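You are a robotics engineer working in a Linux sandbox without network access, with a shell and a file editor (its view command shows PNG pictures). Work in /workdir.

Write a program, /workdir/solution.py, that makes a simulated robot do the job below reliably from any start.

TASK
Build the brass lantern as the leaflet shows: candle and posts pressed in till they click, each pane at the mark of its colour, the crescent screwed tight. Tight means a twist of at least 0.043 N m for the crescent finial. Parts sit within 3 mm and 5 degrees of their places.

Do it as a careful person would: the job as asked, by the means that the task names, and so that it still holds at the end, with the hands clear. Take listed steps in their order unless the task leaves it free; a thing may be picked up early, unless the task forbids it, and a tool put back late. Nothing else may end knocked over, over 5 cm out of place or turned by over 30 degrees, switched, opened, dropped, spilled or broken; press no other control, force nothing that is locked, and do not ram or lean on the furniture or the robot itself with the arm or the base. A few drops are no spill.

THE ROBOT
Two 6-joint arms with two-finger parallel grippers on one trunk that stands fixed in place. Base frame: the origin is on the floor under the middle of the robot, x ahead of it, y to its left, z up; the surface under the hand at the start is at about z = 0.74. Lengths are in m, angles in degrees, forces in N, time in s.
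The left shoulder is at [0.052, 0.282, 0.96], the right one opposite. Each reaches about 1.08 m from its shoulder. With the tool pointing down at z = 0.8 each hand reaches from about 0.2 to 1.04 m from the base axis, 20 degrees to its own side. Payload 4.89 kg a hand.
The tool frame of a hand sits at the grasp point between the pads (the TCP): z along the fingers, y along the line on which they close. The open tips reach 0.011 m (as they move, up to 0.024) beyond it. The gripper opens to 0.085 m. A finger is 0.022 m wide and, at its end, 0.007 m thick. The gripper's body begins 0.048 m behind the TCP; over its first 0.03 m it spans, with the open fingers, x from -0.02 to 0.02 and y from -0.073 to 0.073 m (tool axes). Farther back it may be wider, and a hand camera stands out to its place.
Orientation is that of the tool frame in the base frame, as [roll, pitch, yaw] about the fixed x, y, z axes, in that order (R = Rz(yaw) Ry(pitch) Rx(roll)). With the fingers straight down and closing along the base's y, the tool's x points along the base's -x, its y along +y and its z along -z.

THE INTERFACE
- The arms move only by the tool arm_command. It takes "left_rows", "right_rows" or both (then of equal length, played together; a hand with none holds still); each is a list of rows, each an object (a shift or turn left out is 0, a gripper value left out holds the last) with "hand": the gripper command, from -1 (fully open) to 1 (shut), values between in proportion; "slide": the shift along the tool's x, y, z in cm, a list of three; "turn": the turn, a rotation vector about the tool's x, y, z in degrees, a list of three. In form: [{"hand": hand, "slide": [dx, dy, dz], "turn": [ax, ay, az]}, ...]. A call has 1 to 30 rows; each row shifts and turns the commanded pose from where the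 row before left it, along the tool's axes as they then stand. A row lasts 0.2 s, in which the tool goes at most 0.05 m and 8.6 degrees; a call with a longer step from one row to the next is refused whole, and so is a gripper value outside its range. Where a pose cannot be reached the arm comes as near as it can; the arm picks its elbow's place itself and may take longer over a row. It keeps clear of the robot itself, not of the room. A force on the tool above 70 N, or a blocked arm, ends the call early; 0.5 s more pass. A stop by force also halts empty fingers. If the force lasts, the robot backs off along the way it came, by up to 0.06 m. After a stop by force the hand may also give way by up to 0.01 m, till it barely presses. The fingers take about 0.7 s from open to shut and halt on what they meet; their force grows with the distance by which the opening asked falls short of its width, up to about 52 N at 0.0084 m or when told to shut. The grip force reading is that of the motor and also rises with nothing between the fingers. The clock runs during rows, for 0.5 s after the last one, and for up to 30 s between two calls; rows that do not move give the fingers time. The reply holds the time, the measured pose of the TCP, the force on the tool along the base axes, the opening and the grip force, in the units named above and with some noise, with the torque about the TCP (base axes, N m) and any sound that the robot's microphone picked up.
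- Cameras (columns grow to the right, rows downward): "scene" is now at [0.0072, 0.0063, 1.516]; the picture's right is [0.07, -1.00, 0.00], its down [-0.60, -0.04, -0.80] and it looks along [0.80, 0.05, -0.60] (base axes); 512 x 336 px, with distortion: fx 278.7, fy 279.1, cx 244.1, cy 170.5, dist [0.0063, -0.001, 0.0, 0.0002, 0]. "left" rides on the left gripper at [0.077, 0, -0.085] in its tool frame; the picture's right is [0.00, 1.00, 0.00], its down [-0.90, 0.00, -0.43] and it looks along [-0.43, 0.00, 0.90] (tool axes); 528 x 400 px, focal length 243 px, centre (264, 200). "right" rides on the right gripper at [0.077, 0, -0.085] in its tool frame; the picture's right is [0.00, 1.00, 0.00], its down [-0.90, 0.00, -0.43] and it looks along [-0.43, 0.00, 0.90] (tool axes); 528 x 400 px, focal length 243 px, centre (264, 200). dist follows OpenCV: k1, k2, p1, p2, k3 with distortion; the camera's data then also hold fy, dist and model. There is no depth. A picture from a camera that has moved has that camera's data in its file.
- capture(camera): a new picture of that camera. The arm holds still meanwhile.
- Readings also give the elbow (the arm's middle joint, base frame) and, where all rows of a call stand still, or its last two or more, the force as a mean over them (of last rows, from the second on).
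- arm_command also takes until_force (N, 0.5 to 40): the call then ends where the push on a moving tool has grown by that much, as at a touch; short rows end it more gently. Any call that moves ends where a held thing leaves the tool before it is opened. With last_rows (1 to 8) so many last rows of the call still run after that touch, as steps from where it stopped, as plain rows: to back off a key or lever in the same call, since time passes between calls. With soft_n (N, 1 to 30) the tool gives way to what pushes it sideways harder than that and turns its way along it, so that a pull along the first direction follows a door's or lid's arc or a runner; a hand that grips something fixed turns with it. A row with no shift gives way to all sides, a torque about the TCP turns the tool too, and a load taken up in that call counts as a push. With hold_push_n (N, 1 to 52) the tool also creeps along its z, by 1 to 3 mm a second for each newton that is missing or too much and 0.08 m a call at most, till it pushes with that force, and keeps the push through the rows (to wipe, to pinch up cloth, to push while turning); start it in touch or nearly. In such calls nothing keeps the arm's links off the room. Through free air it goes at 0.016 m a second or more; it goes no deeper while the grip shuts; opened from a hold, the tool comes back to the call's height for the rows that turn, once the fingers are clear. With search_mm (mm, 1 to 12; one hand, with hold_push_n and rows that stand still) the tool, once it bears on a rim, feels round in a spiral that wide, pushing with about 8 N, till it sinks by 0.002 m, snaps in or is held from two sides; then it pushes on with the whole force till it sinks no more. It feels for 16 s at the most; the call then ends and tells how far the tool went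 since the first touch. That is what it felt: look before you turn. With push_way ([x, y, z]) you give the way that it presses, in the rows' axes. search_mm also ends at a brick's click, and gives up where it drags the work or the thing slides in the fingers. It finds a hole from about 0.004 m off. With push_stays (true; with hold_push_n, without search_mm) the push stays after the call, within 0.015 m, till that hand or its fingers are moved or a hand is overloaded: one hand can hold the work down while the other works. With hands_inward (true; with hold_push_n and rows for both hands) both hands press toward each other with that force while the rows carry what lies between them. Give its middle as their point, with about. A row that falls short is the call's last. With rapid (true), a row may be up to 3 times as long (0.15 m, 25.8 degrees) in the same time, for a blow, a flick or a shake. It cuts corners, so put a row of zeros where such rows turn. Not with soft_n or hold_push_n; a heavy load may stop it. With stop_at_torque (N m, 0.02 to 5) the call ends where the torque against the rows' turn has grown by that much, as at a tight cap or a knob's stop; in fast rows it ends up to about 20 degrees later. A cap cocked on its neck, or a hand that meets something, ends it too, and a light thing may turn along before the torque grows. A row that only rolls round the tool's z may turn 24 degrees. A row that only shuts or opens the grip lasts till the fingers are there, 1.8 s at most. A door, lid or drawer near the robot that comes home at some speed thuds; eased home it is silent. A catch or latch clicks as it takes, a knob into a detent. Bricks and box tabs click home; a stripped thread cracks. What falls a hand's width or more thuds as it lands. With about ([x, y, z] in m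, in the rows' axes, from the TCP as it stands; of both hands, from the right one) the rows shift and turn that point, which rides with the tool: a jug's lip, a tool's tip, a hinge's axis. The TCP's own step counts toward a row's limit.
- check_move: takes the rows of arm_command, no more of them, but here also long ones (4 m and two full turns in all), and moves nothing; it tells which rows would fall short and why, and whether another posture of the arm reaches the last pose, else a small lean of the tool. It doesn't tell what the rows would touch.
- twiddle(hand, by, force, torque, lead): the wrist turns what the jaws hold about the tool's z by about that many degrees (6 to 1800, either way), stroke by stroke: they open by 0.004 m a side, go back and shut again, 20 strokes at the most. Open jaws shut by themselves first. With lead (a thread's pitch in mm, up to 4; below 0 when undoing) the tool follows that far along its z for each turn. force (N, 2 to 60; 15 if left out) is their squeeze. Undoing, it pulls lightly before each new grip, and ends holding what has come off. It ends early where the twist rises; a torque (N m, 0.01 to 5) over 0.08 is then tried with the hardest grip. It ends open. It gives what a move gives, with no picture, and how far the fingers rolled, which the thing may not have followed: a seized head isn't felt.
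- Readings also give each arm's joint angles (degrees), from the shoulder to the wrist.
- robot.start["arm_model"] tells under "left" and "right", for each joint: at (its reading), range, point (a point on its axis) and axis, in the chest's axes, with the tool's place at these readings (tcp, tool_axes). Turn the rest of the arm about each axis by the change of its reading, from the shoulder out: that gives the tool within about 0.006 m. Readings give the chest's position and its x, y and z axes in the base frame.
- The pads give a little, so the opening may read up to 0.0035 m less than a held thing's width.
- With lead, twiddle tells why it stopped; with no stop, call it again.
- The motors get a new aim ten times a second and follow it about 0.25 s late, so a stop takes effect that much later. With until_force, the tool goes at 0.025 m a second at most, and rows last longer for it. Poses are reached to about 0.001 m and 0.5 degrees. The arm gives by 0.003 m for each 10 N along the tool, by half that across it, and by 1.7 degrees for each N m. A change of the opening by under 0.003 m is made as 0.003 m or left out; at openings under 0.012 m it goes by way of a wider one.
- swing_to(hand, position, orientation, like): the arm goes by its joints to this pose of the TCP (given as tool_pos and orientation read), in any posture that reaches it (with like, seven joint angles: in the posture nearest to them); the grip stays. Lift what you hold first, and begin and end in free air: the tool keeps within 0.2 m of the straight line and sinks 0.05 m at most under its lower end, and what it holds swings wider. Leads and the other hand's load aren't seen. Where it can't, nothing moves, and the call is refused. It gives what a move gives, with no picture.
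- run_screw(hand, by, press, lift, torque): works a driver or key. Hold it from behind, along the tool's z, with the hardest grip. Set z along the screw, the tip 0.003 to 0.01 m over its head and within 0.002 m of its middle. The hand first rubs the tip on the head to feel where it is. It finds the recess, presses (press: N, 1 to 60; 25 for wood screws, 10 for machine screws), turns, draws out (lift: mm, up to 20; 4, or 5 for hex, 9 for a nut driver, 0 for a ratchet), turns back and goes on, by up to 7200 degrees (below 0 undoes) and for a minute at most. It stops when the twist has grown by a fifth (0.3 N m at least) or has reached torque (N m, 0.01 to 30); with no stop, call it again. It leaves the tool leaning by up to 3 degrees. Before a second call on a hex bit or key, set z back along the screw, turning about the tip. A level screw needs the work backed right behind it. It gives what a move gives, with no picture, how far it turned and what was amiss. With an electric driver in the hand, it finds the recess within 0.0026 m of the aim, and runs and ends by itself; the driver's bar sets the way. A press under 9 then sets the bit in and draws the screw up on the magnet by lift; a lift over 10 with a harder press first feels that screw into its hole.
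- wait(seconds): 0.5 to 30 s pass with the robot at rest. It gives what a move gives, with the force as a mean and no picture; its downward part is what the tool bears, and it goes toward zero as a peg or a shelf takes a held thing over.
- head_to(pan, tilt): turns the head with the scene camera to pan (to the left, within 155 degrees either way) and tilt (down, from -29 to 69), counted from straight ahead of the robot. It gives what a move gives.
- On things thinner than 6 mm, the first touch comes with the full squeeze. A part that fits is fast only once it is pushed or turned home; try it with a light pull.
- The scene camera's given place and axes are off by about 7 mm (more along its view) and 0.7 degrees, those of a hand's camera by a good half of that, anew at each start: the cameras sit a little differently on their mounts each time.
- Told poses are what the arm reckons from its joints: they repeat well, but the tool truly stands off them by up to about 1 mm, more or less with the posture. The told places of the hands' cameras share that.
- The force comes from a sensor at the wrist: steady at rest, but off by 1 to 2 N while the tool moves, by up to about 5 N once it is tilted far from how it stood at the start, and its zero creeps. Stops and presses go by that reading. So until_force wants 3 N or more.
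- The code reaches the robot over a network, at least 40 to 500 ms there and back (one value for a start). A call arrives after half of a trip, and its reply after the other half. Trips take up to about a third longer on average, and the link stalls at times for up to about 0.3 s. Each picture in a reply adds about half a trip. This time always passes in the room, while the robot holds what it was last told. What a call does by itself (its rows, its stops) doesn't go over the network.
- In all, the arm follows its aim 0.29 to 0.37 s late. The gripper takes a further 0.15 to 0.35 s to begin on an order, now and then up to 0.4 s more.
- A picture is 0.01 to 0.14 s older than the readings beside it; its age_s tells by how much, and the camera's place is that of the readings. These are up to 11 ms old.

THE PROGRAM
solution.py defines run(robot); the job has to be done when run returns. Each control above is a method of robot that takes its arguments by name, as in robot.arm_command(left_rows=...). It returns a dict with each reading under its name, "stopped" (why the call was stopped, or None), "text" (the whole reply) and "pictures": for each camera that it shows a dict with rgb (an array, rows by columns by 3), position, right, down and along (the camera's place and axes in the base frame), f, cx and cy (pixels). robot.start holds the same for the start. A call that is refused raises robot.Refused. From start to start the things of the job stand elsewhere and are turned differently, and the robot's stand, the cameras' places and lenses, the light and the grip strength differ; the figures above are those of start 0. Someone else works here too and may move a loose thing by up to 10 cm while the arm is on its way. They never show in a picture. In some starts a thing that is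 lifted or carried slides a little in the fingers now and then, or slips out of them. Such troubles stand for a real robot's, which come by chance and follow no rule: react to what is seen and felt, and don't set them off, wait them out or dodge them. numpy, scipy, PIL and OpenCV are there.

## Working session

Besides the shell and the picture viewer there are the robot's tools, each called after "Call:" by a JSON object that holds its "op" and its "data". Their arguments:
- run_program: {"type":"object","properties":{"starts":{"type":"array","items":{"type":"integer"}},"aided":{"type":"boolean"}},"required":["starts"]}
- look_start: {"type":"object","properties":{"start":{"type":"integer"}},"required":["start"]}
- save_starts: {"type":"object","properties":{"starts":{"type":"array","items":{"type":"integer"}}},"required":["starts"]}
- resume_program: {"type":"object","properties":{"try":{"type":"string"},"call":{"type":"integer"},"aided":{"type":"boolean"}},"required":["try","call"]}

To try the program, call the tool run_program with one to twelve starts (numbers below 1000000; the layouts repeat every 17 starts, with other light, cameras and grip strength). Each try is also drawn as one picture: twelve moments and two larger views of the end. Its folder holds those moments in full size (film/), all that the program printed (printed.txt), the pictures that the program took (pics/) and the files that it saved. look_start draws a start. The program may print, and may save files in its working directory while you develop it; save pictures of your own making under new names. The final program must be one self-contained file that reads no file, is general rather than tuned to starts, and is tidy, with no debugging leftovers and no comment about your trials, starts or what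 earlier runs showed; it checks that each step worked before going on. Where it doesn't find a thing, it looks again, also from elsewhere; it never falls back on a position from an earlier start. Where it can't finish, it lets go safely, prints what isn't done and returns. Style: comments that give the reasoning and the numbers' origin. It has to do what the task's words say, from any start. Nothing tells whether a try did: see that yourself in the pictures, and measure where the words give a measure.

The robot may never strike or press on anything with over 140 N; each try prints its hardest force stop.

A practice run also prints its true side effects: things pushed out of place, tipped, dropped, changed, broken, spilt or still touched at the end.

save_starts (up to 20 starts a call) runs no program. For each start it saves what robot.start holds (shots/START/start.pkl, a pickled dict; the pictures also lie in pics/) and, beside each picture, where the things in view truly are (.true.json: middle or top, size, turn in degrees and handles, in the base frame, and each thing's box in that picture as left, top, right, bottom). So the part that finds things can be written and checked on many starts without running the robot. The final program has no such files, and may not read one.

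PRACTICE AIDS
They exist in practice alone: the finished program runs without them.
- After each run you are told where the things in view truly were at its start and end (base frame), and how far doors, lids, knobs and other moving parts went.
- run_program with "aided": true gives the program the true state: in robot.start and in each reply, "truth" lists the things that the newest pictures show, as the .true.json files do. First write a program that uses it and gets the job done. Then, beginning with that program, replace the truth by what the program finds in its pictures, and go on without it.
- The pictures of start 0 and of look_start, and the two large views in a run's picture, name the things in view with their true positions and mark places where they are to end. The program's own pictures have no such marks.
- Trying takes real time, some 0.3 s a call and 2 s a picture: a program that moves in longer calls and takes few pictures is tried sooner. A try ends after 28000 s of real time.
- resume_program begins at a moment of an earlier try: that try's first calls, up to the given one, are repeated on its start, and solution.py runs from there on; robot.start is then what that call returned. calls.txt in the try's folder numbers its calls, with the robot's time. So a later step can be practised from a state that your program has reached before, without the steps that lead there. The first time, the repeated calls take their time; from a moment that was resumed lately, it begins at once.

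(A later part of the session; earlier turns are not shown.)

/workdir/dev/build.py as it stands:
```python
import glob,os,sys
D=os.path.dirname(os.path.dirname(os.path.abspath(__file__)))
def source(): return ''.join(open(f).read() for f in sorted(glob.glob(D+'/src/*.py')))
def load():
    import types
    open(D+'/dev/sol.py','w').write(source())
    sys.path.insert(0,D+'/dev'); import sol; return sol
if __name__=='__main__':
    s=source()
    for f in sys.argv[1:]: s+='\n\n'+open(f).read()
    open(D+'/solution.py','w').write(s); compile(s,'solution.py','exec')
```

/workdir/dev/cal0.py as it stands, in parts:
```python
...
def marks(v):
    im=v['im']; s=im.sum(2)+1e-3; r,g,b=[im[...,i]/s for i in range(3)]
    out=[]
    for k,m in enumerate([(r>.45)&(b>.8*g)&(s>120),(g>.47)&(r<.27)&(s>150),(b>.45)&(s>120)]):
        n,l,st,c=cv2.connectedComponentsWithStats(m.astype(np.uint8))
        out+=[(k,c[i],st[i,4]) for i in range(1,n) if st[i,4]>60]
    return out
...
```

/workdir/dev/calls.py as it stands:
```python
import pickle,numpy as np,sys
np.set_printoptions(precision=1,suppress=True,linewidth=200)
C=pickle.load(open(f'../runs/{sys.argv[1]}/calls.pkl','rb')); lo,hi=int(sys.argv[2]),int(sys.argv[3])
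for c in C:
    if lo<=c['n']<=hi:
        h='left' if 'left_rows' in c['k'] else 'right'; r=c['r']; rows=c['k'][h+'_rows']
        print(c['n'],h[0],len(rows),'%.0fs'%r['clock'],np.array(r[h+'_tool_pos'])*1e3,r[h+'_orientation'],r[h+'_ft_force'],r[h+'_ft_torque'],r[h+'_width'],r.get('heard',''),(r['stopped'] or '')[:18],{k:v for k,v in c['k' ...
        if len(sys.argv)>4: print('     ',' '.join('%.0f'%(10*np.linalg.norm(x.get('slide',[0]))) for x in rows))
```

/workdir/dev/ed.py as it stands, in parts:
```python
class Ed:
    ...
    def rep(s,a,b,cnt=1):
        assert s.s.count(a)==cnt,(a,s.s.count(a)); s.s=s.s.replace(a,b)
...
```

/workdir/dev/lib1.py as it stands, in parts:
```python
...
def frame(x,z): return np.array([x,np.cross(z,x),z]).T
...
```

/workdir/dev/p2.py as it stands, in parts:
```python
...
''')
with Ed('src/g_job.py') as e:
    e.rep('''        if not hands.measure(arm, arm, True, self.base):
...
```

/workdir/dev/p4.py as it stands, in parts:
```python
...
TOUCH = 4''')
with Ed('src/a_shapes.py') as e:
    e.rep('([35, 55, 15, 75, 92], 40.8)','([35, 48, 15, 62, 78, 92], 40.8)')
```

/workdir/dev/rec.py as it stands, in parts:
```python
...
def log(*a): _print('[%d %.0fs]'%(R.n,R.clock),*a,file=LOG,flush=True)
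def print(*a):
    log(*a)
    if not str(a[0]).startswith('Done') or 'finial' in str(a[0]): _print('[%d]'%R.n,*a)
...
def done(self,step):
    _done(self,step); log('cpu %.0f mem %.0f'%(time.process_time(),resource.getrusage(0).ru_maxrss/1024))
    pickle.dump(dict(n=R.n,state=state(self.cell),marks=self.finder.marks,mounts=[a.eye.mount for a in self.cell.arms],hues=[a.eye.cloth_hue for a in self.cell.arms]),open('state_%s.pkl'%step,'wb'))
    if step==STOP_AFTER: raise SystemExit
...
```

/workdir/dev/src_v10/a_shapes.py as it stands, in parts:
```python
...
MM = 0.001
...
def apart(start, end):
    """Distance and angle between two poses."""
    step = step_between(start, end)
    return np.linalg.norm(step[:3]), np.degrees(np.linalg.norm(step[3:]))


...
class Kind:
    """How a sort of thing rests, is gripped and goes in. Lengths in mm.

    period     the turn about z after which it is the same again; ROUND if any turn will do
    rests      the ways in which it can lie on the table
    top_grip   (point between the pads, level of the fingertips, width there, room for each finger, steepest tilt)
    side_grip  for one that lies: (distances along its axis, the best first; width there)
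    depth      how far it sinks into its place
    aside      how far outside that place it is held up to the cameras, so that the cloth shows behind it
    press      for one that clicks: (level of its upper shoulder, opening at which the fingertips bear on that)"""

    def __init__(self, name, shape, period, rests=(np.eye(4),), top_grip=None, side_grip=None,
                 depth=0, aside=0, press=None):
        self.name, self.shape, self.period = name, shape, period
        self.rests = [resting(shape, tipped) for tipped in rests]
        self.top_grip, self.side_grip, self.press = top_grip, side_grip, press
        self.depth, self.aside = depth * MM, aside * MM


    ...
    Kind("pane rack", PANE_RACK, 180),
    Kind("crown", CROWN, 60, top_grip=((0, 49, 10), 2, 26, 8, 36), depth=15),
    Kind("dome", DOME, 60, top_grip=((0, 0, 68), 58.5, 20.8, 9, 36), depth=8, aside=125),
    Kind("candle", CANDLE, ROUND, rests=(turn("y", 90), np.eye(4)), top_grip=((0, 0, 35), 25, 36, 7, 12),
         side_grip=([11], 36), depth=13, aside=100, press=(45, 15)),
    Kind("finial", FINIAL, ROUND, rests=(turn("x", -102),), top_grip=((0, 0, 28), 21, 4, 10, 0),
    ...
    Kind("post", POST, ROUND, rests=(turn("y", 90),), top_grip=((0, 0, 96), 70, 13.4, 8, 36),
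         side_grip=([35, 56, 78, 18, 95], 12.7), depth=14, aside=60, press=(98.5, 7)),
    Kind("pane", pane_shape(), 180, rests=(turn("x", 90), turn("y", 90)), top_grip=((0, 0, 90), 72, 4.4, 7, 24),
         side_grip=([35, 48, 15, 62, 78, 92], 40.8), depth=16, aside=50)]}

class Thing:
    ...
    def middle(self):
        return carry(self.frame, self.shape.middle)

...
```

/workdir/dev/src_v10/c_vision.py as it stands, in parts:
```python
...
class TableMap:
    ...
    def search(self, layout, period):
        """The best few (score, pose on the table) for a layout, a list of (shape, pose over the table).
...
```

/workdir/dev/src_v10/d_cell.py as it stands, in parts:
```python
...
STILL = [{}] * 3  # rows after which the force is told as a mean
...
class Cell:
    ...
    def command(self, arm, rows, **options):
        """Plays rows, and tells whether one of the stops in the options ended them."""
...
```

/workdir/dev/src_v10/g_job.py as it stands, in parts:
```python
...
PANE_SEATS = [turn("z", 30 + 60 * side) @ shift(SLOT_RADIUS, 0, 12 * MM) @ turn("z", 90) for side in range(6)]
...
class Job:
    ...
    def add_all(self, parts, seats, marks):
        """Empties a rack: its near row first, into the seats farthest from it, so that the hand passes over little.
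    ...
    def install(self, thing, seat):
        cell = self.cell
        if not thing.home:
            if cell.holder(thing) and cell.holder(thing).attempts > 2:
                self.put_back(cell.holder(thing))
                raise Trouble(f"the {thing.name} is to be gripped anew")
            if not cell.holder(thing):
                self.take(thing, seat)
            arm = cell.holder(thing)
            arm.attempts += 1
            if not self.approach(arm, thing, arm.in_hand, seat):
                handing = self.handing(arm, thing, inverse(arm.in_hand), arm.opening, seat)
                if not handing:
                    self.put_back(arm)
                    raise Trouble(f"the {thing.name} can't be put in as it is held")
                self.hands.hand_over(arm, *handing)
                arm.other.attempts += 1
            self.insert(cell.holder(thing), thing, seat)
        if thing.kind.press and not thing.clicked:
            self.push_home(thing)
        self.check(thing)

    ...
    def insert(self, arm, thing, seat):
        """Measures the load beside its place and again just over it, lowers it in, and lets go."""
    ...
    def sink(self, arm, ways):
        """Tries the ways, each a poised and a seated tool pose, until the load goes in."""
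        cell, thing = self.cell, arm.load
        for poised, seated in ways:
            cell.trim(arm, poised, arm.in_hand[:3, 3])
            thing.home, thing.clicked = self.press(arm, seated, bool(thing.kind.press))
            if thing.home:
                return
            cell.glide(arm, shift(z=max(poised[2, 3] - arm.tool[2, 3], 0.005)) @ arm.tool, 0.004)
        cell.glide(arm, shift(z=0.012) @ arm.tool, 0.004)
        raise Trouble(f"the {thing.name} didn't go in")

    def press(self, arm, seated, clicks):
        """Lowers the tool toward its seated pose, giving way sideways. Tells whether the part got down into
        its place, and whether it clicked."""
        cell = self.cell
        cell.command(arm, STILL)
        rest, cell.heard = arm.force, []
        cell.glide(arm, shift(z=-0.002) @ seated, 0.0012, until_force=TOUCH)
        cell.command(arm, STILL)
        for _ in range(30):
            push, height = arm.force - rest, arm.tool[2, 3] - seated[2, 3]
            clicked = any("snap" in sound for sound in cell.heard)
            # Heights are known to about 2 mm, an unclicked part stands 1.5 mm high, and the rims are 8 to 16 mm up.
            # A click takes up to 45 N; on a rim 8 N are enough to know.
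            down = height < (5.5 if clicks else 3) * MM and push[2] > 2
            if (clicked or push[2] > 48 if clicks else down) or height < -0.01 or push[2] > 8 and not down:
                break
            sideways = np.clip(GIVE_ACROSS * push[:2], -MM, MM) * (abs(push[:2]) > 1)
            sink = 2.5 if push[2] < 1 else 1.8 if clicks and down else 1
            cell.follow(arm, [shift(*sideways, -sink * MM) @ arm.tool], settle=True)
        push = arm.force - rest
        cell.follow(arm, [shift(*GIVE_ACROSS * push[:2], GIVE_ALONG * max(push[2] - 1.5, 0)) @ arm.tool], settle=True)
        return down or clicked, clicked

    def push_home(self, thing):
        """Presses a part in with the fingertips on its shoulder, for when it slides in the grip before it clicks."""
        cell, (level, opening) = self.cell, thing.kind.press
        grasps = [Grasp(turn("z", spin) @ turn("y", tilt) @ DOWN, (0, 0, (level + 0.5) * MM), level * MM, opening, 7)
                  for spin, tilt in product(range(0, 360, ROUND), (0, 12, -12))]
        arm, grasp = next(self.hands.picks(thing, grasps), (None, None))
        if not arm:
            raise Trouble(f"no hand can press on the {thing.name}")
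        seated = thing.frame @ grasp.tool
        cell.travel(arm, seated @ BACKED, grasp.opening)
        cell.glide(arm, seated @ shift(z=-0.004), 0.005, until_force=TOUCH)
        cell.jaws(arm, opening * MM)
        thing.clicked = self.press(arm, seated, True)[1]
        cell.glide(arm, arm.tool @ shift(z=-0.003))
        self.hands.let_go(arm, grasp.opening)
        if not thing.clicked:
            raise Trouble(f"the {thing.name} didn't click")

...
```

```bash
cd /workdir; grep -n "" runs/037_start147/log.txt | awk -F'[][ ]' '$2>=405 && $2<=905' | grep -v "press (False" | cut -c1-330 | head -40; grep "press (False" runs/037_start147/log.txt | cut -c1-220 | head -18
```

```text
68:[408 910s]  press (np.True_, False) start [0.9 0.9] (-0.9 -0.1 -0.9|-1 1 3) (-0.9 -0.1 -0.9|-1 1 3)
69:[413 916s]  check pane [[('pane', 33, 0.69), ('base', 768, 0.74)]] truth (array([0.2, 0.3, 0.6]), 0)
70:[420 931s] pick pane right tilt 0 w 4.4 [] F [-0.5 -0.4 -1.2]
71:[424 943s]  measure True rough [ 1.8  0.3 -0.4  0.2 -0.9 -0.2] base [ 1.   1.  -0.1] 99/0.67 96/0.69 96/0.68 94/0.63 95/0.68 96/0.68 91/0.64 97/0.66 72/0.46 126/0.35 [('base', 1027, 0.67)] truth (array([ 0.8, -0. , -3.8]), 0)
72:[428 954s]  measure True fine [-0.5 -0.1 -0.5 -0.   0.1  0. ] base [-0.3 -0.5  0. ] 27/0.82 [('base', 846, 0.61)] truth (array([ 0.8,  0. , -3.4]), 0)
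74:[441 978s] Trying again: the pane didn't go in.
75:[445 983s]  measure True rough [ 0.1 -0.1  0.5 -0.1  0.1  0.2] base [ 0.5  0.3 -0.1] 104/0.67 95/0.67 94/0.69 94/0.63 95/0.68 97/0.67 90/0.66 97/0.64 72/0.19 111/0.46 [('base', 1015, 0.67)] truth (array([ 0.4, -0.5, -4.2]), 0)
76:[449 995s]  measure True fine [-0.4 -0.1 -0.5 -0.   0.1  0. ] base [-0.9 -0.2  0.2] 27/0.86 [('base', 859, 0.61)] truth (array([ 0.7, -0.7, -3.7]), 0)
92:[635 1300s] Trying again: the pane didn't go in.
93:[638 1304s]  measure True rough [ 0.9  0.2  0.5  0.  -0.4 -0.3] base [ 0.3  0.  -0.3] 99/0.65 95/0.66 95/0.67 93/0.60 96/0.67 97/0.67 88/0.63 97/0.65 71/0.45 106/0.48 [('base', 1010, 0.66)] truth (array([ 1.2, -0.3, -4.2]), 0)
94:[642 1314s]  measure True fine [-0.5 -0.  -0.6 -0.   0.1  0. ] base [-0.1 -0.5  0.2] 30/0.81 [('base', 844, 0.61)] truth (array([ 0.5, -0.1, -3.1]), 0)
110:[859 1668s] Trying again: the pane didn't go in.
111:[868 1697s] Trying again: the pane is to be gripped anew.
112:[878 1715s] search pane [ 827.  -124.4  798.1] [(146, 0.03), (146, 0.15), (149, 0.1), (173, 0.49), (83, 0.02)]
113:[886 1732s] pick pane right tilt 1 w 4.4 [] F [ 0.6  0.2 -1.1]
114:[889 1740s]  measure True rough [ 0.6 -0.3 -1.2 -0.2 -0.9 -0.2] base [0.8 0.5 0. ] 92/0.67 94/0.68 92/0.63 93/0.54 91/0.69 92/0.68 91/0.67 93/0.67 81/0.50 105/0.47 [('base', 1006, 0.65)] truth (array([ 0.4, -0.3,  1.2]), 0)
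115:[893 1751s]  measure True fine [ 0.3 -0.1  0.5 -0.  -0.   0. ] base [-0.5 -0.4  0.2] 26/0.84 [('base', 856, 0.61)] truth (array([ 0.6, -0. ,  0.4]), 1)
116:[901 1767s]  press (np.True_, False) start [0.6 0.5] (0.0 -0.4 -0.4|-1 -1 4) (0.0 -0.4 -0.4|-1 -1 4)
[439 975s]  press (False, False) start [-0.2  0.1] (-0.1 -0.2 3.6|0 -0 4) (-0.0 -0.2 3.5|0 -0 6) (0.1 -0.2 3.5|0 -0 8) (0.2 -0.1 3.5|0 -1 10) (0.1 -0.1 3.5|0 -0 6)
[460 1017s]  press (False, False) start [0.4 0.4] (0.7 -0.2 3.8|0 0 4) (0.9 -0.1 3.7|-0 -0 6) (1.0 0.0 3.7|-1 -0 8) (1.0 0.1 3.7|-1 -0 9) (0.6 0.0 3.8|1 -0 6)
[472 1036s]  press (False, False) start [-0.3 -0.1] (-0.3 0.1 17.1|-1 -0 6) (-0.3 0.1 17.1|-2 -0 6) (-0.2 0.2 17.0|-2 -0 8) (-0.6 0.2 16.9|-0 -0 9) (-0.9 0.1 17.0|1 0 6)
[484 1055s]  press (False, False) start [ 0.1 -0. ] (0.4 0.3 17.0|-1 0 3) (0.2 0.4 16.8|-1 -2 5) (0.3 0.2 16.7|-1 -1 6) (-0.2 0.0 16.7|0 -0 8) (-0.1 -0.1 16.7|-0 -0 5)
[496 1074s]  press (False, False) start [-0.8 -0.2] (-0.3 0.8 19.4|0 0 4) (-0.2 0.8 19.4|-0 0 6) (0.0 0.9 19.4|-0 -0 8) (-0.3 0.8 19.4|-1 0 10) (-0.4 0.9 19.4|-1 0 6)
[507 1093s]  press (False, False) start [0.2 1.9] (-0.2 -0.5 3.6|-0 0 4) (-0.3 -0.4 3.6|-0 0 6) (0.0 -0.3 3.7|-2 0 8) (-0.2 -0.3 3.6|-0 0 4)
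[518 1113s]  press (False, False) start [0.1 1.1] (0.2 0.4 3.5|1 0 5) (0.2 0.4 3.5|1 0 7) (0.3 0.3 3.5|-0 -0 8) (0.3 0.4 3.5|1 0 5)
[530 1135s]  press (False, False) start [0.1 0.1] (0.2 -1.1 3.7|0 0 3) (0.3 -1.2 3.7|0 0 5) (0.4 -1.2 3.7|-0 -0 7) (0.5 -1.2 3.7|-0 -0 9) (0.4 -1.2 3.7|-0 -0 5)
[542 1154s]  press (False, False) start [0.3 0.4] (0.4 0.1 18.2|-0 -0 4) (0.4 0.2 18.2|-1 -0 7) (0.0 0.2 18.1|-0 -0 8) (0.4 0.3 18.1|-1 -1 10) (0.0 0.3 18.1|1 -0 6)
[554 1173s]  press (False, False) start [1.1 0.8] (0.4 0.1 18.2|-0 -0 4) (0.4 0.2 18.1|-1 0 6) (0.0 0.1 18.1|1 -0 7) (0.2 0.3 18.0|-0 -0 9) (-0.2 0.1 18.0|1 -0 5)
[566 1192s]  press (False, False) start [0.5 0.4] (0.1 -0.6 19.7|-0 -0 4) (0.1 -0.5 19.7|-1 -0 5) (0.1 -0.5 19.7|-2 -1 7) (0.1 -0.5 19.7|-2 -1 9) (-0.1 -0.6 19.7|2 -0 6)
[578 1210s]  press (False, False) start [-1. -0.] (-0.4 0.7 19.4|0 0 2) (-0.4 0.8 19.4|-0 0 5) (-0.3 0.6 19.4|-0 2 6) (-0.2 0.8 19.4|-1 -0 8) (-0.3 0.8 19.4|3 1 4)
[598 1243s]  press (False, False) start [-0.7 -0.6] (0.2 -0.2 18.6|1 0 3) (0.4 -0.1 18.5|1 0 5) (0.3 -0.0 17.3|1 1 2) (0.1 0.3 16.4|2 1 2) (0.2 0.7 13.4|1 2 -1) (0.5 1.0 11.3|0 2 -0) (0.3 0.9 8.6|1 2 0) (0.5 1.1 6.5|0 2 
[610 1262s]  press (False, False) start [ 0.2 -0.2] (0.1 -0.4 18.7|0 -0 3) (0.0 -0.4 18.6|-0 -1 6) (-0.1 -0.3 18.5|-0 -1 8) (0.2 -0.2 18.6|-2 -1 8) (-0.2 -0.9 17.0|0 -2 2)
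[621 1279s]  press (False, False) start [ 0.2 -0.9] (-0.4 -0.3 19.0|-0 -0 4) (-0.4 -0.1 18.9|-0 -1 6) (-0.5 -0.0 18.8|-1 -1 8) (-0.6 0.1 18.8|-0 -0 4)
[633 1297s]  press (False, False) start [0.3 1.3] (-0.1 0.3 19.6|-0 -1 4) (-0.1 0.4 19.6|-1 -1 6) (0.1 0.4 19.5|-1 -1 8) (0.2 0.5 19.5|-1 -1 10) (-0.4 0.5 19.6|1 -0 5)
[652 1334s]  press (False, False) start [-0.2 -0.2] (0.3 -0.3 3.4|1 -0 5) (0.4 -0.3 3.4|1 -0 7) (0.8 -0.1 3.3|0 -1 7) (0.8 -0.3 3.3|-1 -0 9) (0.8 -0.4 3.3|0 0 6)
[664 1354s]  press (False, False) start [0.2 0.6] (-0.5 0.3 16.8|0 -0 2) (-0.5 0.2 16.8|0 -0 5) (-0.5 0.2 16.7|-0 0 7) (-0.4 0.5 16.6|-1 -1 8) (-0.4 0.4 16.6|0 -0 5)
```

```bash
cd /workdir; awk -F'[][ ]' '$2>=462 && $2<=500' runs/037_start106/log.txt | cut -c1-330
```

```text
[464 906s] pick pane right tilt 0 w 4.3 [] F [-0.4 -0.8 -1. ]
[468 920s]  measure True rough [ 1.4 -0.   0.1  0.  -0.7 -0.4] base [-0.7 -0.6  0.1] 140/0.82 139/0.82 132/0.72 127/0.69 140/0.81 138/0.82 137/0.80 140/0.81 129/0.79 138/0.81 [('base', 1276, 0.61)] truth (array([-0.1,  0. , -0.4]), 0)
[472 932s]  measure True fine [ 0.2  0.1  0.2  0.  -0.  -0. ] base [ 0.4  0.2 -0.2] 28/0.92 [('base', 1183, 0.54)] truth (array([ 0.6, -1.2, -0.1]), 0)
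[483 949s]  press (False, False) start [-0.3 -0.6] (-0.3 0.1 16.2|-1 -0 4) (-0.2 0.2 16.1|-1 -1 6) (-0.1 0.5 15.9|-1 -1 8) (0.0 0.2 16.0|-1 0 10) (0.1 0.3 15.9|-1 -1 6)
[485 952s] Trying again: the pane didn't go in.
[488 954s]  measure True rough [-1.3 -0.1  0.   0.   0.8  0. ] base [-0.1 -0.4  0.2] 136/0.85 138/0.85 131/0.78 126/0.72 136/0.85 138/0.85 136/0.84 137/0.84 137/0.83 136/0.84 [('base', 1266, 0.61)] truth (array([-0.8, -0. , -0.1]), 0)
[492 967s]  measure True fine [ 0.4  0.2  0.1  0.  -0.1 -0. ] base [-0.4  0.3 -0.2] 29/0.90 [('base', 1185, 0.53)] truth (array([ 0.8, -0.4, -0.2]), 0)
[500 982s]  press (np.True_, False) start [-1.2 -0.5] (-0.1 -0.2 0.5|1 1 4) (0.1 0.1 0.4|0 0 4)
```

```bash
cd /workdir; export OMP_NUM_THREADS=1 OPENBLAS_NUM_THREADS=1
python - <<'E'
import sys; sys.path.insert(0,'dev')
from ed import Ed
with Ed('src/a_shapes.py') as e:
    e.rep('''    depth      how far it sinks into its place
''','''    depth      how far it sinks into its place
    slack      how far short of that a touch still means that it is in: less than the lowest rim it could stand on
''')
    e.rep("depth=0, aside=0, press=None):","depth=0, slack=0, aside=0, press=None):")
    e.rep("self.depth, self.aside = depth * MM, aside * MM","self.depth, self.slack, self.aside = depth * MM, slack * MM, aside * MM")
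    e.rep("36), depth=15),","36), depth=15, slack=3),")
    e.rep("depth=8, aside=125","depth=8, slack=4, aside=125")
    e.rep("depth=13, aside=100","depth=13, slack=5.5, aside=100")
    e.rep("depth=14, aside=60","depth=14, slack=7.5, aside=60")
    e.rep("depth=16, aside=50","depth=16, slack=9, aside=50")
with Ed('src/g_job.py') as e:
    e.rep("self.press(arm, seated, bool(thing.kind.press))","self.press(arm, seated, thing.kind)")
    e.rep("def press(self, arm, seated, clicks):","def press(self, arm, seated, kind):")
    e.rep('''        cell = self.cell
        cell.command(arm, STILL)
        rest, cell.heard''','''        cell, clicks = self.cell, bool(kind.press)
        cell.command(arm, STILL)
        rest, cell.heard''')
    e.rep('''            # Heights are known to about 2 mm, an unclicked part stands 1.5 mm high, and the rims are 8 to 16 mm up.
            # A click takes up to 45 N; on a rim 8 N are enough to know.
            down = height < (5.5 if clicks else 3) * MM and push[2] > 2
''','''            # A click takes up to 45 N; on a rim 8 N are enough to know.
            down = height < kind.slack and push[2] > 2
''')
    e.rep("self.press(arm, seated, True)[1]","self.press(arm, seated, thing.kind)[1]")
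E
grep -h "press (" runs/037*/log.txt runs/034*/log.txt runs/029*/log.txt | python -c "
import sys,re,collections
H=collections.Counter()
for l in sys.stdin:
    m=re.findall(r'\((-?[\d.]+) (-?[\d.]+) (-?[\d.]+)\|',l); k=re.search(r'press \((\S+), (\S+)\)',l).groups()
    H[('True' in k[0],'True' in k[1],round(float(m[-1][2])))]+=1
for k in sorted(H): print(k,H[k])
"
cat runs/034_start106/printed.txt | head -8; awk -F'[][ ]' '$2>=340 && $2<=380' runs/034_start106/log.txt | cut -c1-200
```

```text
(False, False, 3) 1
(False, False, 4) 6
(False, False, 7) 7
(False, False, 8) 1
(False, False, 13) 1
(False, False, 14) 1
(False, False, 15) 3
(False, False, 16) 6
(False, False, 17) 4
(False, False, 18) 2
(False, False, 19) 3
(False, False, 20) 2
(False, False, 21) 1
(False, False, 22) 2
(False, False, 23) 1
(True, False, -3) 1
(True, False, -2) 7
(True, False, -1) 20
(True, False, 0) 160
(True, False, 1) 64
(True, False, 2) 9
(True, True, -4) 1
(True, True, -3) 1
(True, True, -2) 2
(True, True, -1) 34
(True, True, 0) 173
(True, True, 1) 13
[355] Trying again: the pane slipped out of the right hand.
[377] Trying again: the pane had to be drawn into the open.
[398] Trying again: the pane had to be drawn into the open.
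[419] Trying again: the pane had to be drawn into the open.
[444] Trying again: the pane had to be drawn into the open.
[465] Trying again: the pane had to be drawn into the open.
[486] Trying again: the pane had to be drawn into the open.
[507] Trying again: the pane had to be drawn into the open.
[343 612s]  press (np.True_, False) start [0.6 0.5] (-0.2 -0.1 -0.5|-1 -0 4) (-0.2 0.0 -0.5|-1 -0 5)
[348 618s]  check pane [[('pane', 34, 0.89), ('base', 931, 0.72)]] truth (array([-0.4,  0.2,  0.2]), 0)
[355 632s] STOP stopped in row 8 (right hand): the held thing left the tool; the commanded pose is now the measured one
[355 632s] Trying again: the pane slipped out of the right hand.
[366 652s] search pane NOT FOUND [(174, 0.08), (173, 0.06), (71, 0.03)]
[366 652s] choose pane  [ 773.7 -251.3  770.8] axis [-0.21, 0.98, 0.02] [(162, 0.13), (157, 0.13), (127, 0.58), (128, 0.6), (150, 0.4), (143, 0.42), (141, 0.43), (136, 0.45), (153, 0.38), (151, 0.39)]
[372 663s] choose pane  [ 770.2 -253.2  768.9] axis [-0.21, 0.98, 0.01] [(261, 0.58), (262, 0.58)] truth (array([-0.2,  0.2, -0.9]), 90)
[377 684s] Trying again: the pane had to be drawn into the open.
```

```bash
cd /workdir; export OMP_NUM_THREADS=1 OPENBLAS_NUM_THREADS=1
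grep "press (False" runs/037*/log.txt runs/034*/log.txt runs/029*/log.txt | grep -E " (6|7|8)\.[0-9]\|[^(]*$" | sed -E 's/start.*(\([^(]*\) \([^(]*\))$/\1/' | cut -c1-200
cd dev; python mkresume.py 034_start106 372; cat > goon_box.py <<'E'
def go_on(job):
    f=job.finder; job.to_do=['panes']
    left=[p for p in f.panes if p.on is not job.base]
    free=[k for k,s in enumerate(PANE_SEATS) if all(apart(job.base.frame@s,p.frame)[0]>.01 for p in f.panes if p.on is job.base)]
    left_sorted=sorted(left,key=lambda p:p.middle[0]); log([(p.middle*1e3,p.on and p.on.name,p.colour) for p in left_sorted])
    job.add_all(left,[PANE_SEATS[k] for k in free],[f.marks[k] for k in free]); job.done('panes')
E
cd ..; python dev/build.py dev/rec.py dev/resume.py dev/goon_box.py
```

```text
runs/037_(0.0 -0.4 6.9|-2 -1 10) (-0.3 -0.4 7.0|-0 -1 6)
runs/037_(-0.3 0.2 7.1|-1 -0 10) (-0.3 0.3 7.1|0 -0 6)
runs/037_(0.1 0.8 7.2|-2 1 9) (-0.4 0.8 7.2|1 1 4)
runs/037_(-0.1 -0.6 7.1|-1 -1 8) (-0.1 -0.7 7.1|-1 -1 5)
runs/037_(-0.9 0.2 7.2|-3 -1 8) (-1.2 0.1 7.2|-1 -0 4)
runs/037_(-0.0 -1.5 7.0|-2 -1 9) (0.1 -1.6 7.0|-2 -0 6)
runs/037_(0.5 0.5 7.5|-1 1 9) (0.2 0.8 7.5|0 -0 6)
runs/037_(0.6 -1.2 7.1|-1 -0 9) (0.6 -1.4 7.0|-0 0 6)
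```

Call:
{"op": "resume_program", "data": {"try": "034_start106", "call": 372, "aided": true}}

```text
start 106: the program ran to its end; ended at 1178 s after 248 calls; force stops 0; side effects: none; picture: runs/038_start106/film.png
truly, at the start (base frame, m): lantern base middle [0.761, -0.079, 0.754], turned -72.0 degrees; red pane middle [0.769, -0.248, 0.798], turned -79.0 degrees; green pane middle [0.857, -0.362, 0.798], turned -79.0 degrees; blue pane middle [0.782, -0.311, 0.798], turned -79.0 degrees; red pane middle [0.845, -0.299, 0.798], turned -79.0 degrees; green pane middle [0.795, -0.375, 0.798], turned -79.0 degrees; blue pane middle [0.832, -0.235, 0.798], turned -79.0 degrees; lantern crown middle [0.952, 0.185, 0.747], turned -101.0 degrees; lantern dome middle [0.98, -0.07, 0.781], turned -46.0 degrees; battery candle middle [0.789, 0.114, 0.758], turned -165.0 degrees; lantern post middle [0.73, 0.296, 0.806], turned -67.0 degrees; lantern post middle [0.751, 0.245, 0.806], turned -67.0 degrees; lantern post middle [0.772, 0.194, 0.806], turned -67.0 degrees; lantern post middle [0.782, 0.317, 0.806], turned -67.0 degrees; lantern post middle [0.803, 0.267, 0.806], turned -67.0 degrees; lantern post middle [0.824, 0.216, 0.806], turned -67.0 degrees
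truly, at the end (base frame, m): lantern base middle [0.703, -0.024, 0.754], turned -72.0 degrees; red pane middle [0.665, 0.009, 0.802], turned -132.0 degrees; green pane middle [0.75, -0.009, 0.802], turned -72.0 degrees; blue pane middle [0.713, 0.025, 0.802], turned 168.0 degrees; red pane middle [0.739, -0.058, 0.802], turned 48.0 degrees; green pane middle [0.655, -0.038, 0.802], turned -72.0 degrees; blue pane middle [0.693, -0.073, 0.802], turned -12.0 degrees; lantern crown middle [0.952, 0.185, 0.747], turned -101.0 degrees; lantern dome middle [0.98, -0.07, 0.781], turned -46.0 degrees; battery candle middle [0.703, -0.024, 0.784], turned 107.0 degrees; lantern post middle [0.664, -0.067, 0.811], turned -101.0 degrees; lantern post middle [0.72, -0.079, 0.811], turned -102.0 degrees; lantern post middle [0.646, -0.012, 0.811], turned -71.0 degrees; lantern post middle [0.759, -0.036, 0.811], turned -101.0 degrees; lantern post middle [0.685, 0.031, 0.811], turned -102.0 degrees; lantern post middle [0.741, 0.019, 0.811], turned -53.0 degrees
[11] Trying again: the grip missed the pane.
[37] Trying again: the pane slipped out of the right hand.
[38] Trying again: the right arm was stopped: stopped in row 1 (right hand): the held thing left the tool; the commanded pose is now the measured one.
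[87] Trying again: the pane had to be moved to where it can be gripped well.
```

```bash
cd /workdir/dev; cut -c1-250 ../runs/038_start106/log.txt | head -30; python calls.py 038_start106 3 12 | cut -c1-200; python calls.py 038_start106 28 40 | cut -c1-200
```

```text
[2 0s] [(array([ 773.7, -251.3,  770.8]), None, 6), (array([ 794.9, -375.9,  797.8]), 'pane rack', 5), (array([ 831.8, -235.8,  797.8]), 'pane rack', 6), (array([ 844.7, -299.5,  797.8]), 'pane rack', 4), (array([ 857.6, -363.2,  797.8]), 'pane rack'
[11 681s]  close pane False [(6.4, [-2.4, 0.6, 0.7]), (16.0, [-0.8, 0.2, 0.1]), (16.0, [-0.4, 0.4, -0.8])]
[11 681s] Trying again: the grip missed the pane.
[21 697s] search pane NOT FOUND [(172, 0.09), (177, 0.09), (122, 0.06)]
[21 697s] choose pane  [ 775.9 -253.   769. ] axis [0.2, -0.98, -0.02] [(150, 0.48), (171, 0.54), (148, 0.5), (144, 0.5), (70, 0.08), (76, 0.08), (111, 0.38), (110, 0.32), (147, 0.4), (145, 0.39)] truth (array([-1.9, -0. , -1. ]), 90)
[28 712s] choose pane  [ 773.8 -252.6  768.9] axis [-0.19, 0.98, 0.0] [(272, 0.6), (273, 0.6)] truth (array([ 0.2, -0.4, -0.9]), 90)
[37 738s] Trying again: the pane slipped out of the right hand.
[38 739s] STOP stopped in row 1 (right hand): the held thing left the tool; the commanded pose is now the measured one
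[38 739s] Trying again: the right arm was stopped: stopped in row 1 (right hand): the held thing left the tool; the commanded pose is now the measured one.
[65 784s] search pane NOT FOUND [(211, 0.02), (198, 0.04), (104, 0.07)]
[65 784s] choose pane  [ 774.1 -256.1  767.7] axis [-0.19, 0.98, 0.0] [(151, 0.5), (154, 0.5), (149, 0.47), (148, 0.49), (150, 0.38), (151, 0.39), (150, 0.35), (150, 0.36)] truth (array([-0.1,  0.1,  0.3]), 90)
[71 796s] choose pane  [ 773.7 -256.1  768.8] axis [-0.19, 0.98, 0.0] [(252, 0.56), (252, 0.55)] truth (array([ 0.3,  0.1, -0.8]), 90)
[79 816s] pick pane right tilt 28 w 4.3 [] F [ 0.1  0.  -0.4]
[87 834s] moved pane [ 618.  -297.   760.4]
[87 834s] Trying again: the pane had to be moved to where it can be gripped well.
[97 850s] search pane NOT FOUND [(199, 0.05), (143, 0.08), (19, 0.0)]
[97 850s] choose pane  [ 617.6 -297.   760.4] axis [-0.18, 0.98, 0.0] [(305, 0.53), (305, 0.55), (246, 0.46), (245, 0.46), (252, 0.27), (249, 0.25), (236, 0.31), (238, 0.31), (232, 0.36), (235, 0.38)] truth (array([-0.6, -0. , -0.4]), 90)
[105 863s] choose pane  [ 617.8 -296.9  760.4] axis [-0.18, 0.98, 0.0] [(616, 0.57), (612, 0.57)] truth (array([-0.8, -0.1, -0.4]), 90)
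[113 880s] pick pane right tilt 66 w 4.3 [] F [ 1.7 -0.3 -0.9]
[118 904s]  measure True rough [-0.1 -0.4  0.4 -0.3 -0.4 -0. ] base [-0.7 -0.2  0.1] 166/0.87 166/0.87 151/0.79 144/0.69 167/0.87 167/0.88 146/0.71 165/0.59 146/0.64 182/0.56 [('base', 948, 0.77)] truth (array([ 0.1,  0.5, -0.6]), 0)
[122 912s]  measure True fine [ 0.   0.  -0.2  0.   0.  -0. ] base [ 0.5  0.2 -0.2] 64/0.57 [('base', 1032, 0.76)] truth (array([ 0.4, -0.4,  0.4]), 0)
[128 925s]  press (np.True_, False) start [-0.2 -0.1] (0.4 -0.2 -0.0|-0 -0 4) (0.4 -0.2 -0.0|-0 -0 4)
[133 931s]  check pane [[('pane', 44, 0.63), ('base', 957, 0.8)]] truth (array([-0.2, -0.4,  0.3]), 0)
[140 946s] pick pane right tilt 0 w 4.3 [] F [-0.4 -0.6 -1.1]
[144 961s]  measure True rough [-0.1  0.1  0.1  0.1 -0.3 -0.1] base [ 1.3 -0.1 -0. ] 146/0.87 146/0.87 130/0.74 118/0.67 146/0.87 146/0.87 141/0.82 159/0.56 135/0.69 175/0.32 [('base', 919, 0.77)] truth (array([-0.4,  0.4, -0.3]), 1)
[148 970s]  measure True fine [ 0.2 -0.   0.2 -0.  -0.   0. ] base [-0.4  0.1  0.1] 47/0.64 [('base', 897, 0.76)] truth (array([-0.3,  0.1, -0.5]), 1)
[156 984s]  press (np.True_, False) start [0.1 0.7] (-0.4 0.5 0.4|-1 0 5) (-0.4 0.5 0.4|-1 -0 4)
[161 991s]  check pane [[('pane', 46, 0.66), ('base', 834, 0.73)]] truth (array([-0.7, -0.1,  0.3]), 0)
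[168 1003s] pick pane right tilt 0 w 4.3 [] F [-0.3  0.  -0.7]
[172 1015s]  measure True rough [ 1.   0.1  0.4  0.1 -0.4 -0.1] base [0.1 0.6 0. ] 140/0.70 140/0.71 143/0.71 125/0.51 142/0.71 141/0.70 138/0.71 161/0.43 133/0.45 165/0.44 [('base', 1254, 0.72)] truth (array([-0.1,  0.1, -0.3]), 1)
3 r 1 666s [ 754.  -267.5  834.3] [-179.9, 24.7, -139.8] [-0.4, 0.4, -0.3] [-0.03, -0.04, 0.0] 0.0155   {}
4 r 12 670s [ 755.2 -271.9  853.7] [-164.9, 1.1, -77.9] [-0.5, 0.1, 0.0] [0.0, -0.06, 0.01] 0.0155   {}
6 r 1 671s [ 758.7 -273.1  844.8] [-165.0, 0.6, -78.4] [-0.8, 0.3, -0.4] [-0.01, -0.12, 0.02] 0.0153   {}
7 r 8 673s [ 768.2 -270.6  806.4] [-164.9, 1.1, -78.4] [-0.3, 0.2, 0.0] [-0.03, -0.05, 0.01] 0.0153   {'until_force': 4}
8 r 3 675s [ 770.2 -269.8  800.4] [-164.9, 1.1, -78.4] [-0.8, 0.4, 0.3] [-0.05, -0.1, 0.0] 0.0153   {'until_force': 4}
9 r 1 676s [ 769.8 -269.8  800.5] [-165.4, 1.1, -78.5] [-2.4, 0.6, 0.7] [-0.12, 0.2, -0.03] 0.0064   {}
10 r 1 677s [ 770.7 -269.8  800.4] [-165.0, 1.0, -78.5] [-0.8, 0.2, 0.1] [-0.02, -0.11, 0.0] 0.016   {}
11 r 12 681s [ 756.7 -274.6  854.2] [-165.0, 1.0, -78.5] [-0.4, 0.4, -0.8] [-0.01, -0.08, 0.0] 0.016   {}
12 r 16 685s [ 549.3 -339.8 1019.8] [-179.7, 0.1, -179.9] [0.0, -0.1, -0.4] [0.03, 0.01, 0.02] 0.016   {}
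29 r 1 720s [ 550.7 -341.3 1020.8] [179.8, -0.2, -179.8] [-0.6, 0.4, -0.3] [-0.02, -0.1, 0.02] 0.0155   {}
30 l 19 725s [ 548.3  340.4 1018.9] [-179.6, 0.2, 179.9] [0.2, 0.8, -0.3] [-0.11, 0.05, 0.01] 0.0853   {}
31 r 17 729s [ 760.6 -190.   838. ] [-179.3, -41.8, -79.6] [0.6, 0.1, 0.2] [0.02, 0.04, -0.01] 0.0155   {}
33 r 1 730s [ 762.1 -198.8  831.2] [-179.2, -41.7, -79.3] [0.1, 0.2, -0.2] [-0.01, -0.01, 0.03] 0.0155   {}
34 r 8 733s [ 767.8 -223.2  802.2] [-179.4, -42.2, -79.1] [0.1, -0.1, -0.2] [0.01, -0.03, 0.03] 0.0155   {'until_force': 4}
35 r 4 734s [ 768.2 -227.3  797.1] [-178.6, -41.9, -79.7] [0.3, 0.4, -0.1] [-0.02, 0.02, -0.02] 0.0155   {'until_force': 4}
36 r 1 736s [ 768.2 -227.4  797.2] [-178.6, -41.9, -79.7] [0.1, 0.5, 0.0] [-0.04, 0.0, -0.01] 0.0043   {}
37 r 5 738s [ 768.1 -227.4  821.1] [-178.6, -41.9, -79.7] [0.5, -0.2, -0.4] [0.01, 0.01, -0.03] 0.0   {}
38 r 20 739s [ 768.2 -227.6  823. ] [-178.5, -41.9, -79.7] [0.4, 0.1, -0.6] [-0.04, 0.01, -0.03] 0.0  stopped in row 1 ( {}
39 r 20 744s [ 549.9 -340.  1020.4] [179.9, 0.1, -180.0] [-0.6, -0.1, -0.7] [0.03, -0.09, 0.0] 0.0   {}
40 r 11 748s [649.4  11.8 965.5] [-179.8, -0.2, 145.2] [-0.7, -0.3, -0.3] [0.06, -0.11, 0.03] 0.0   {}
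```

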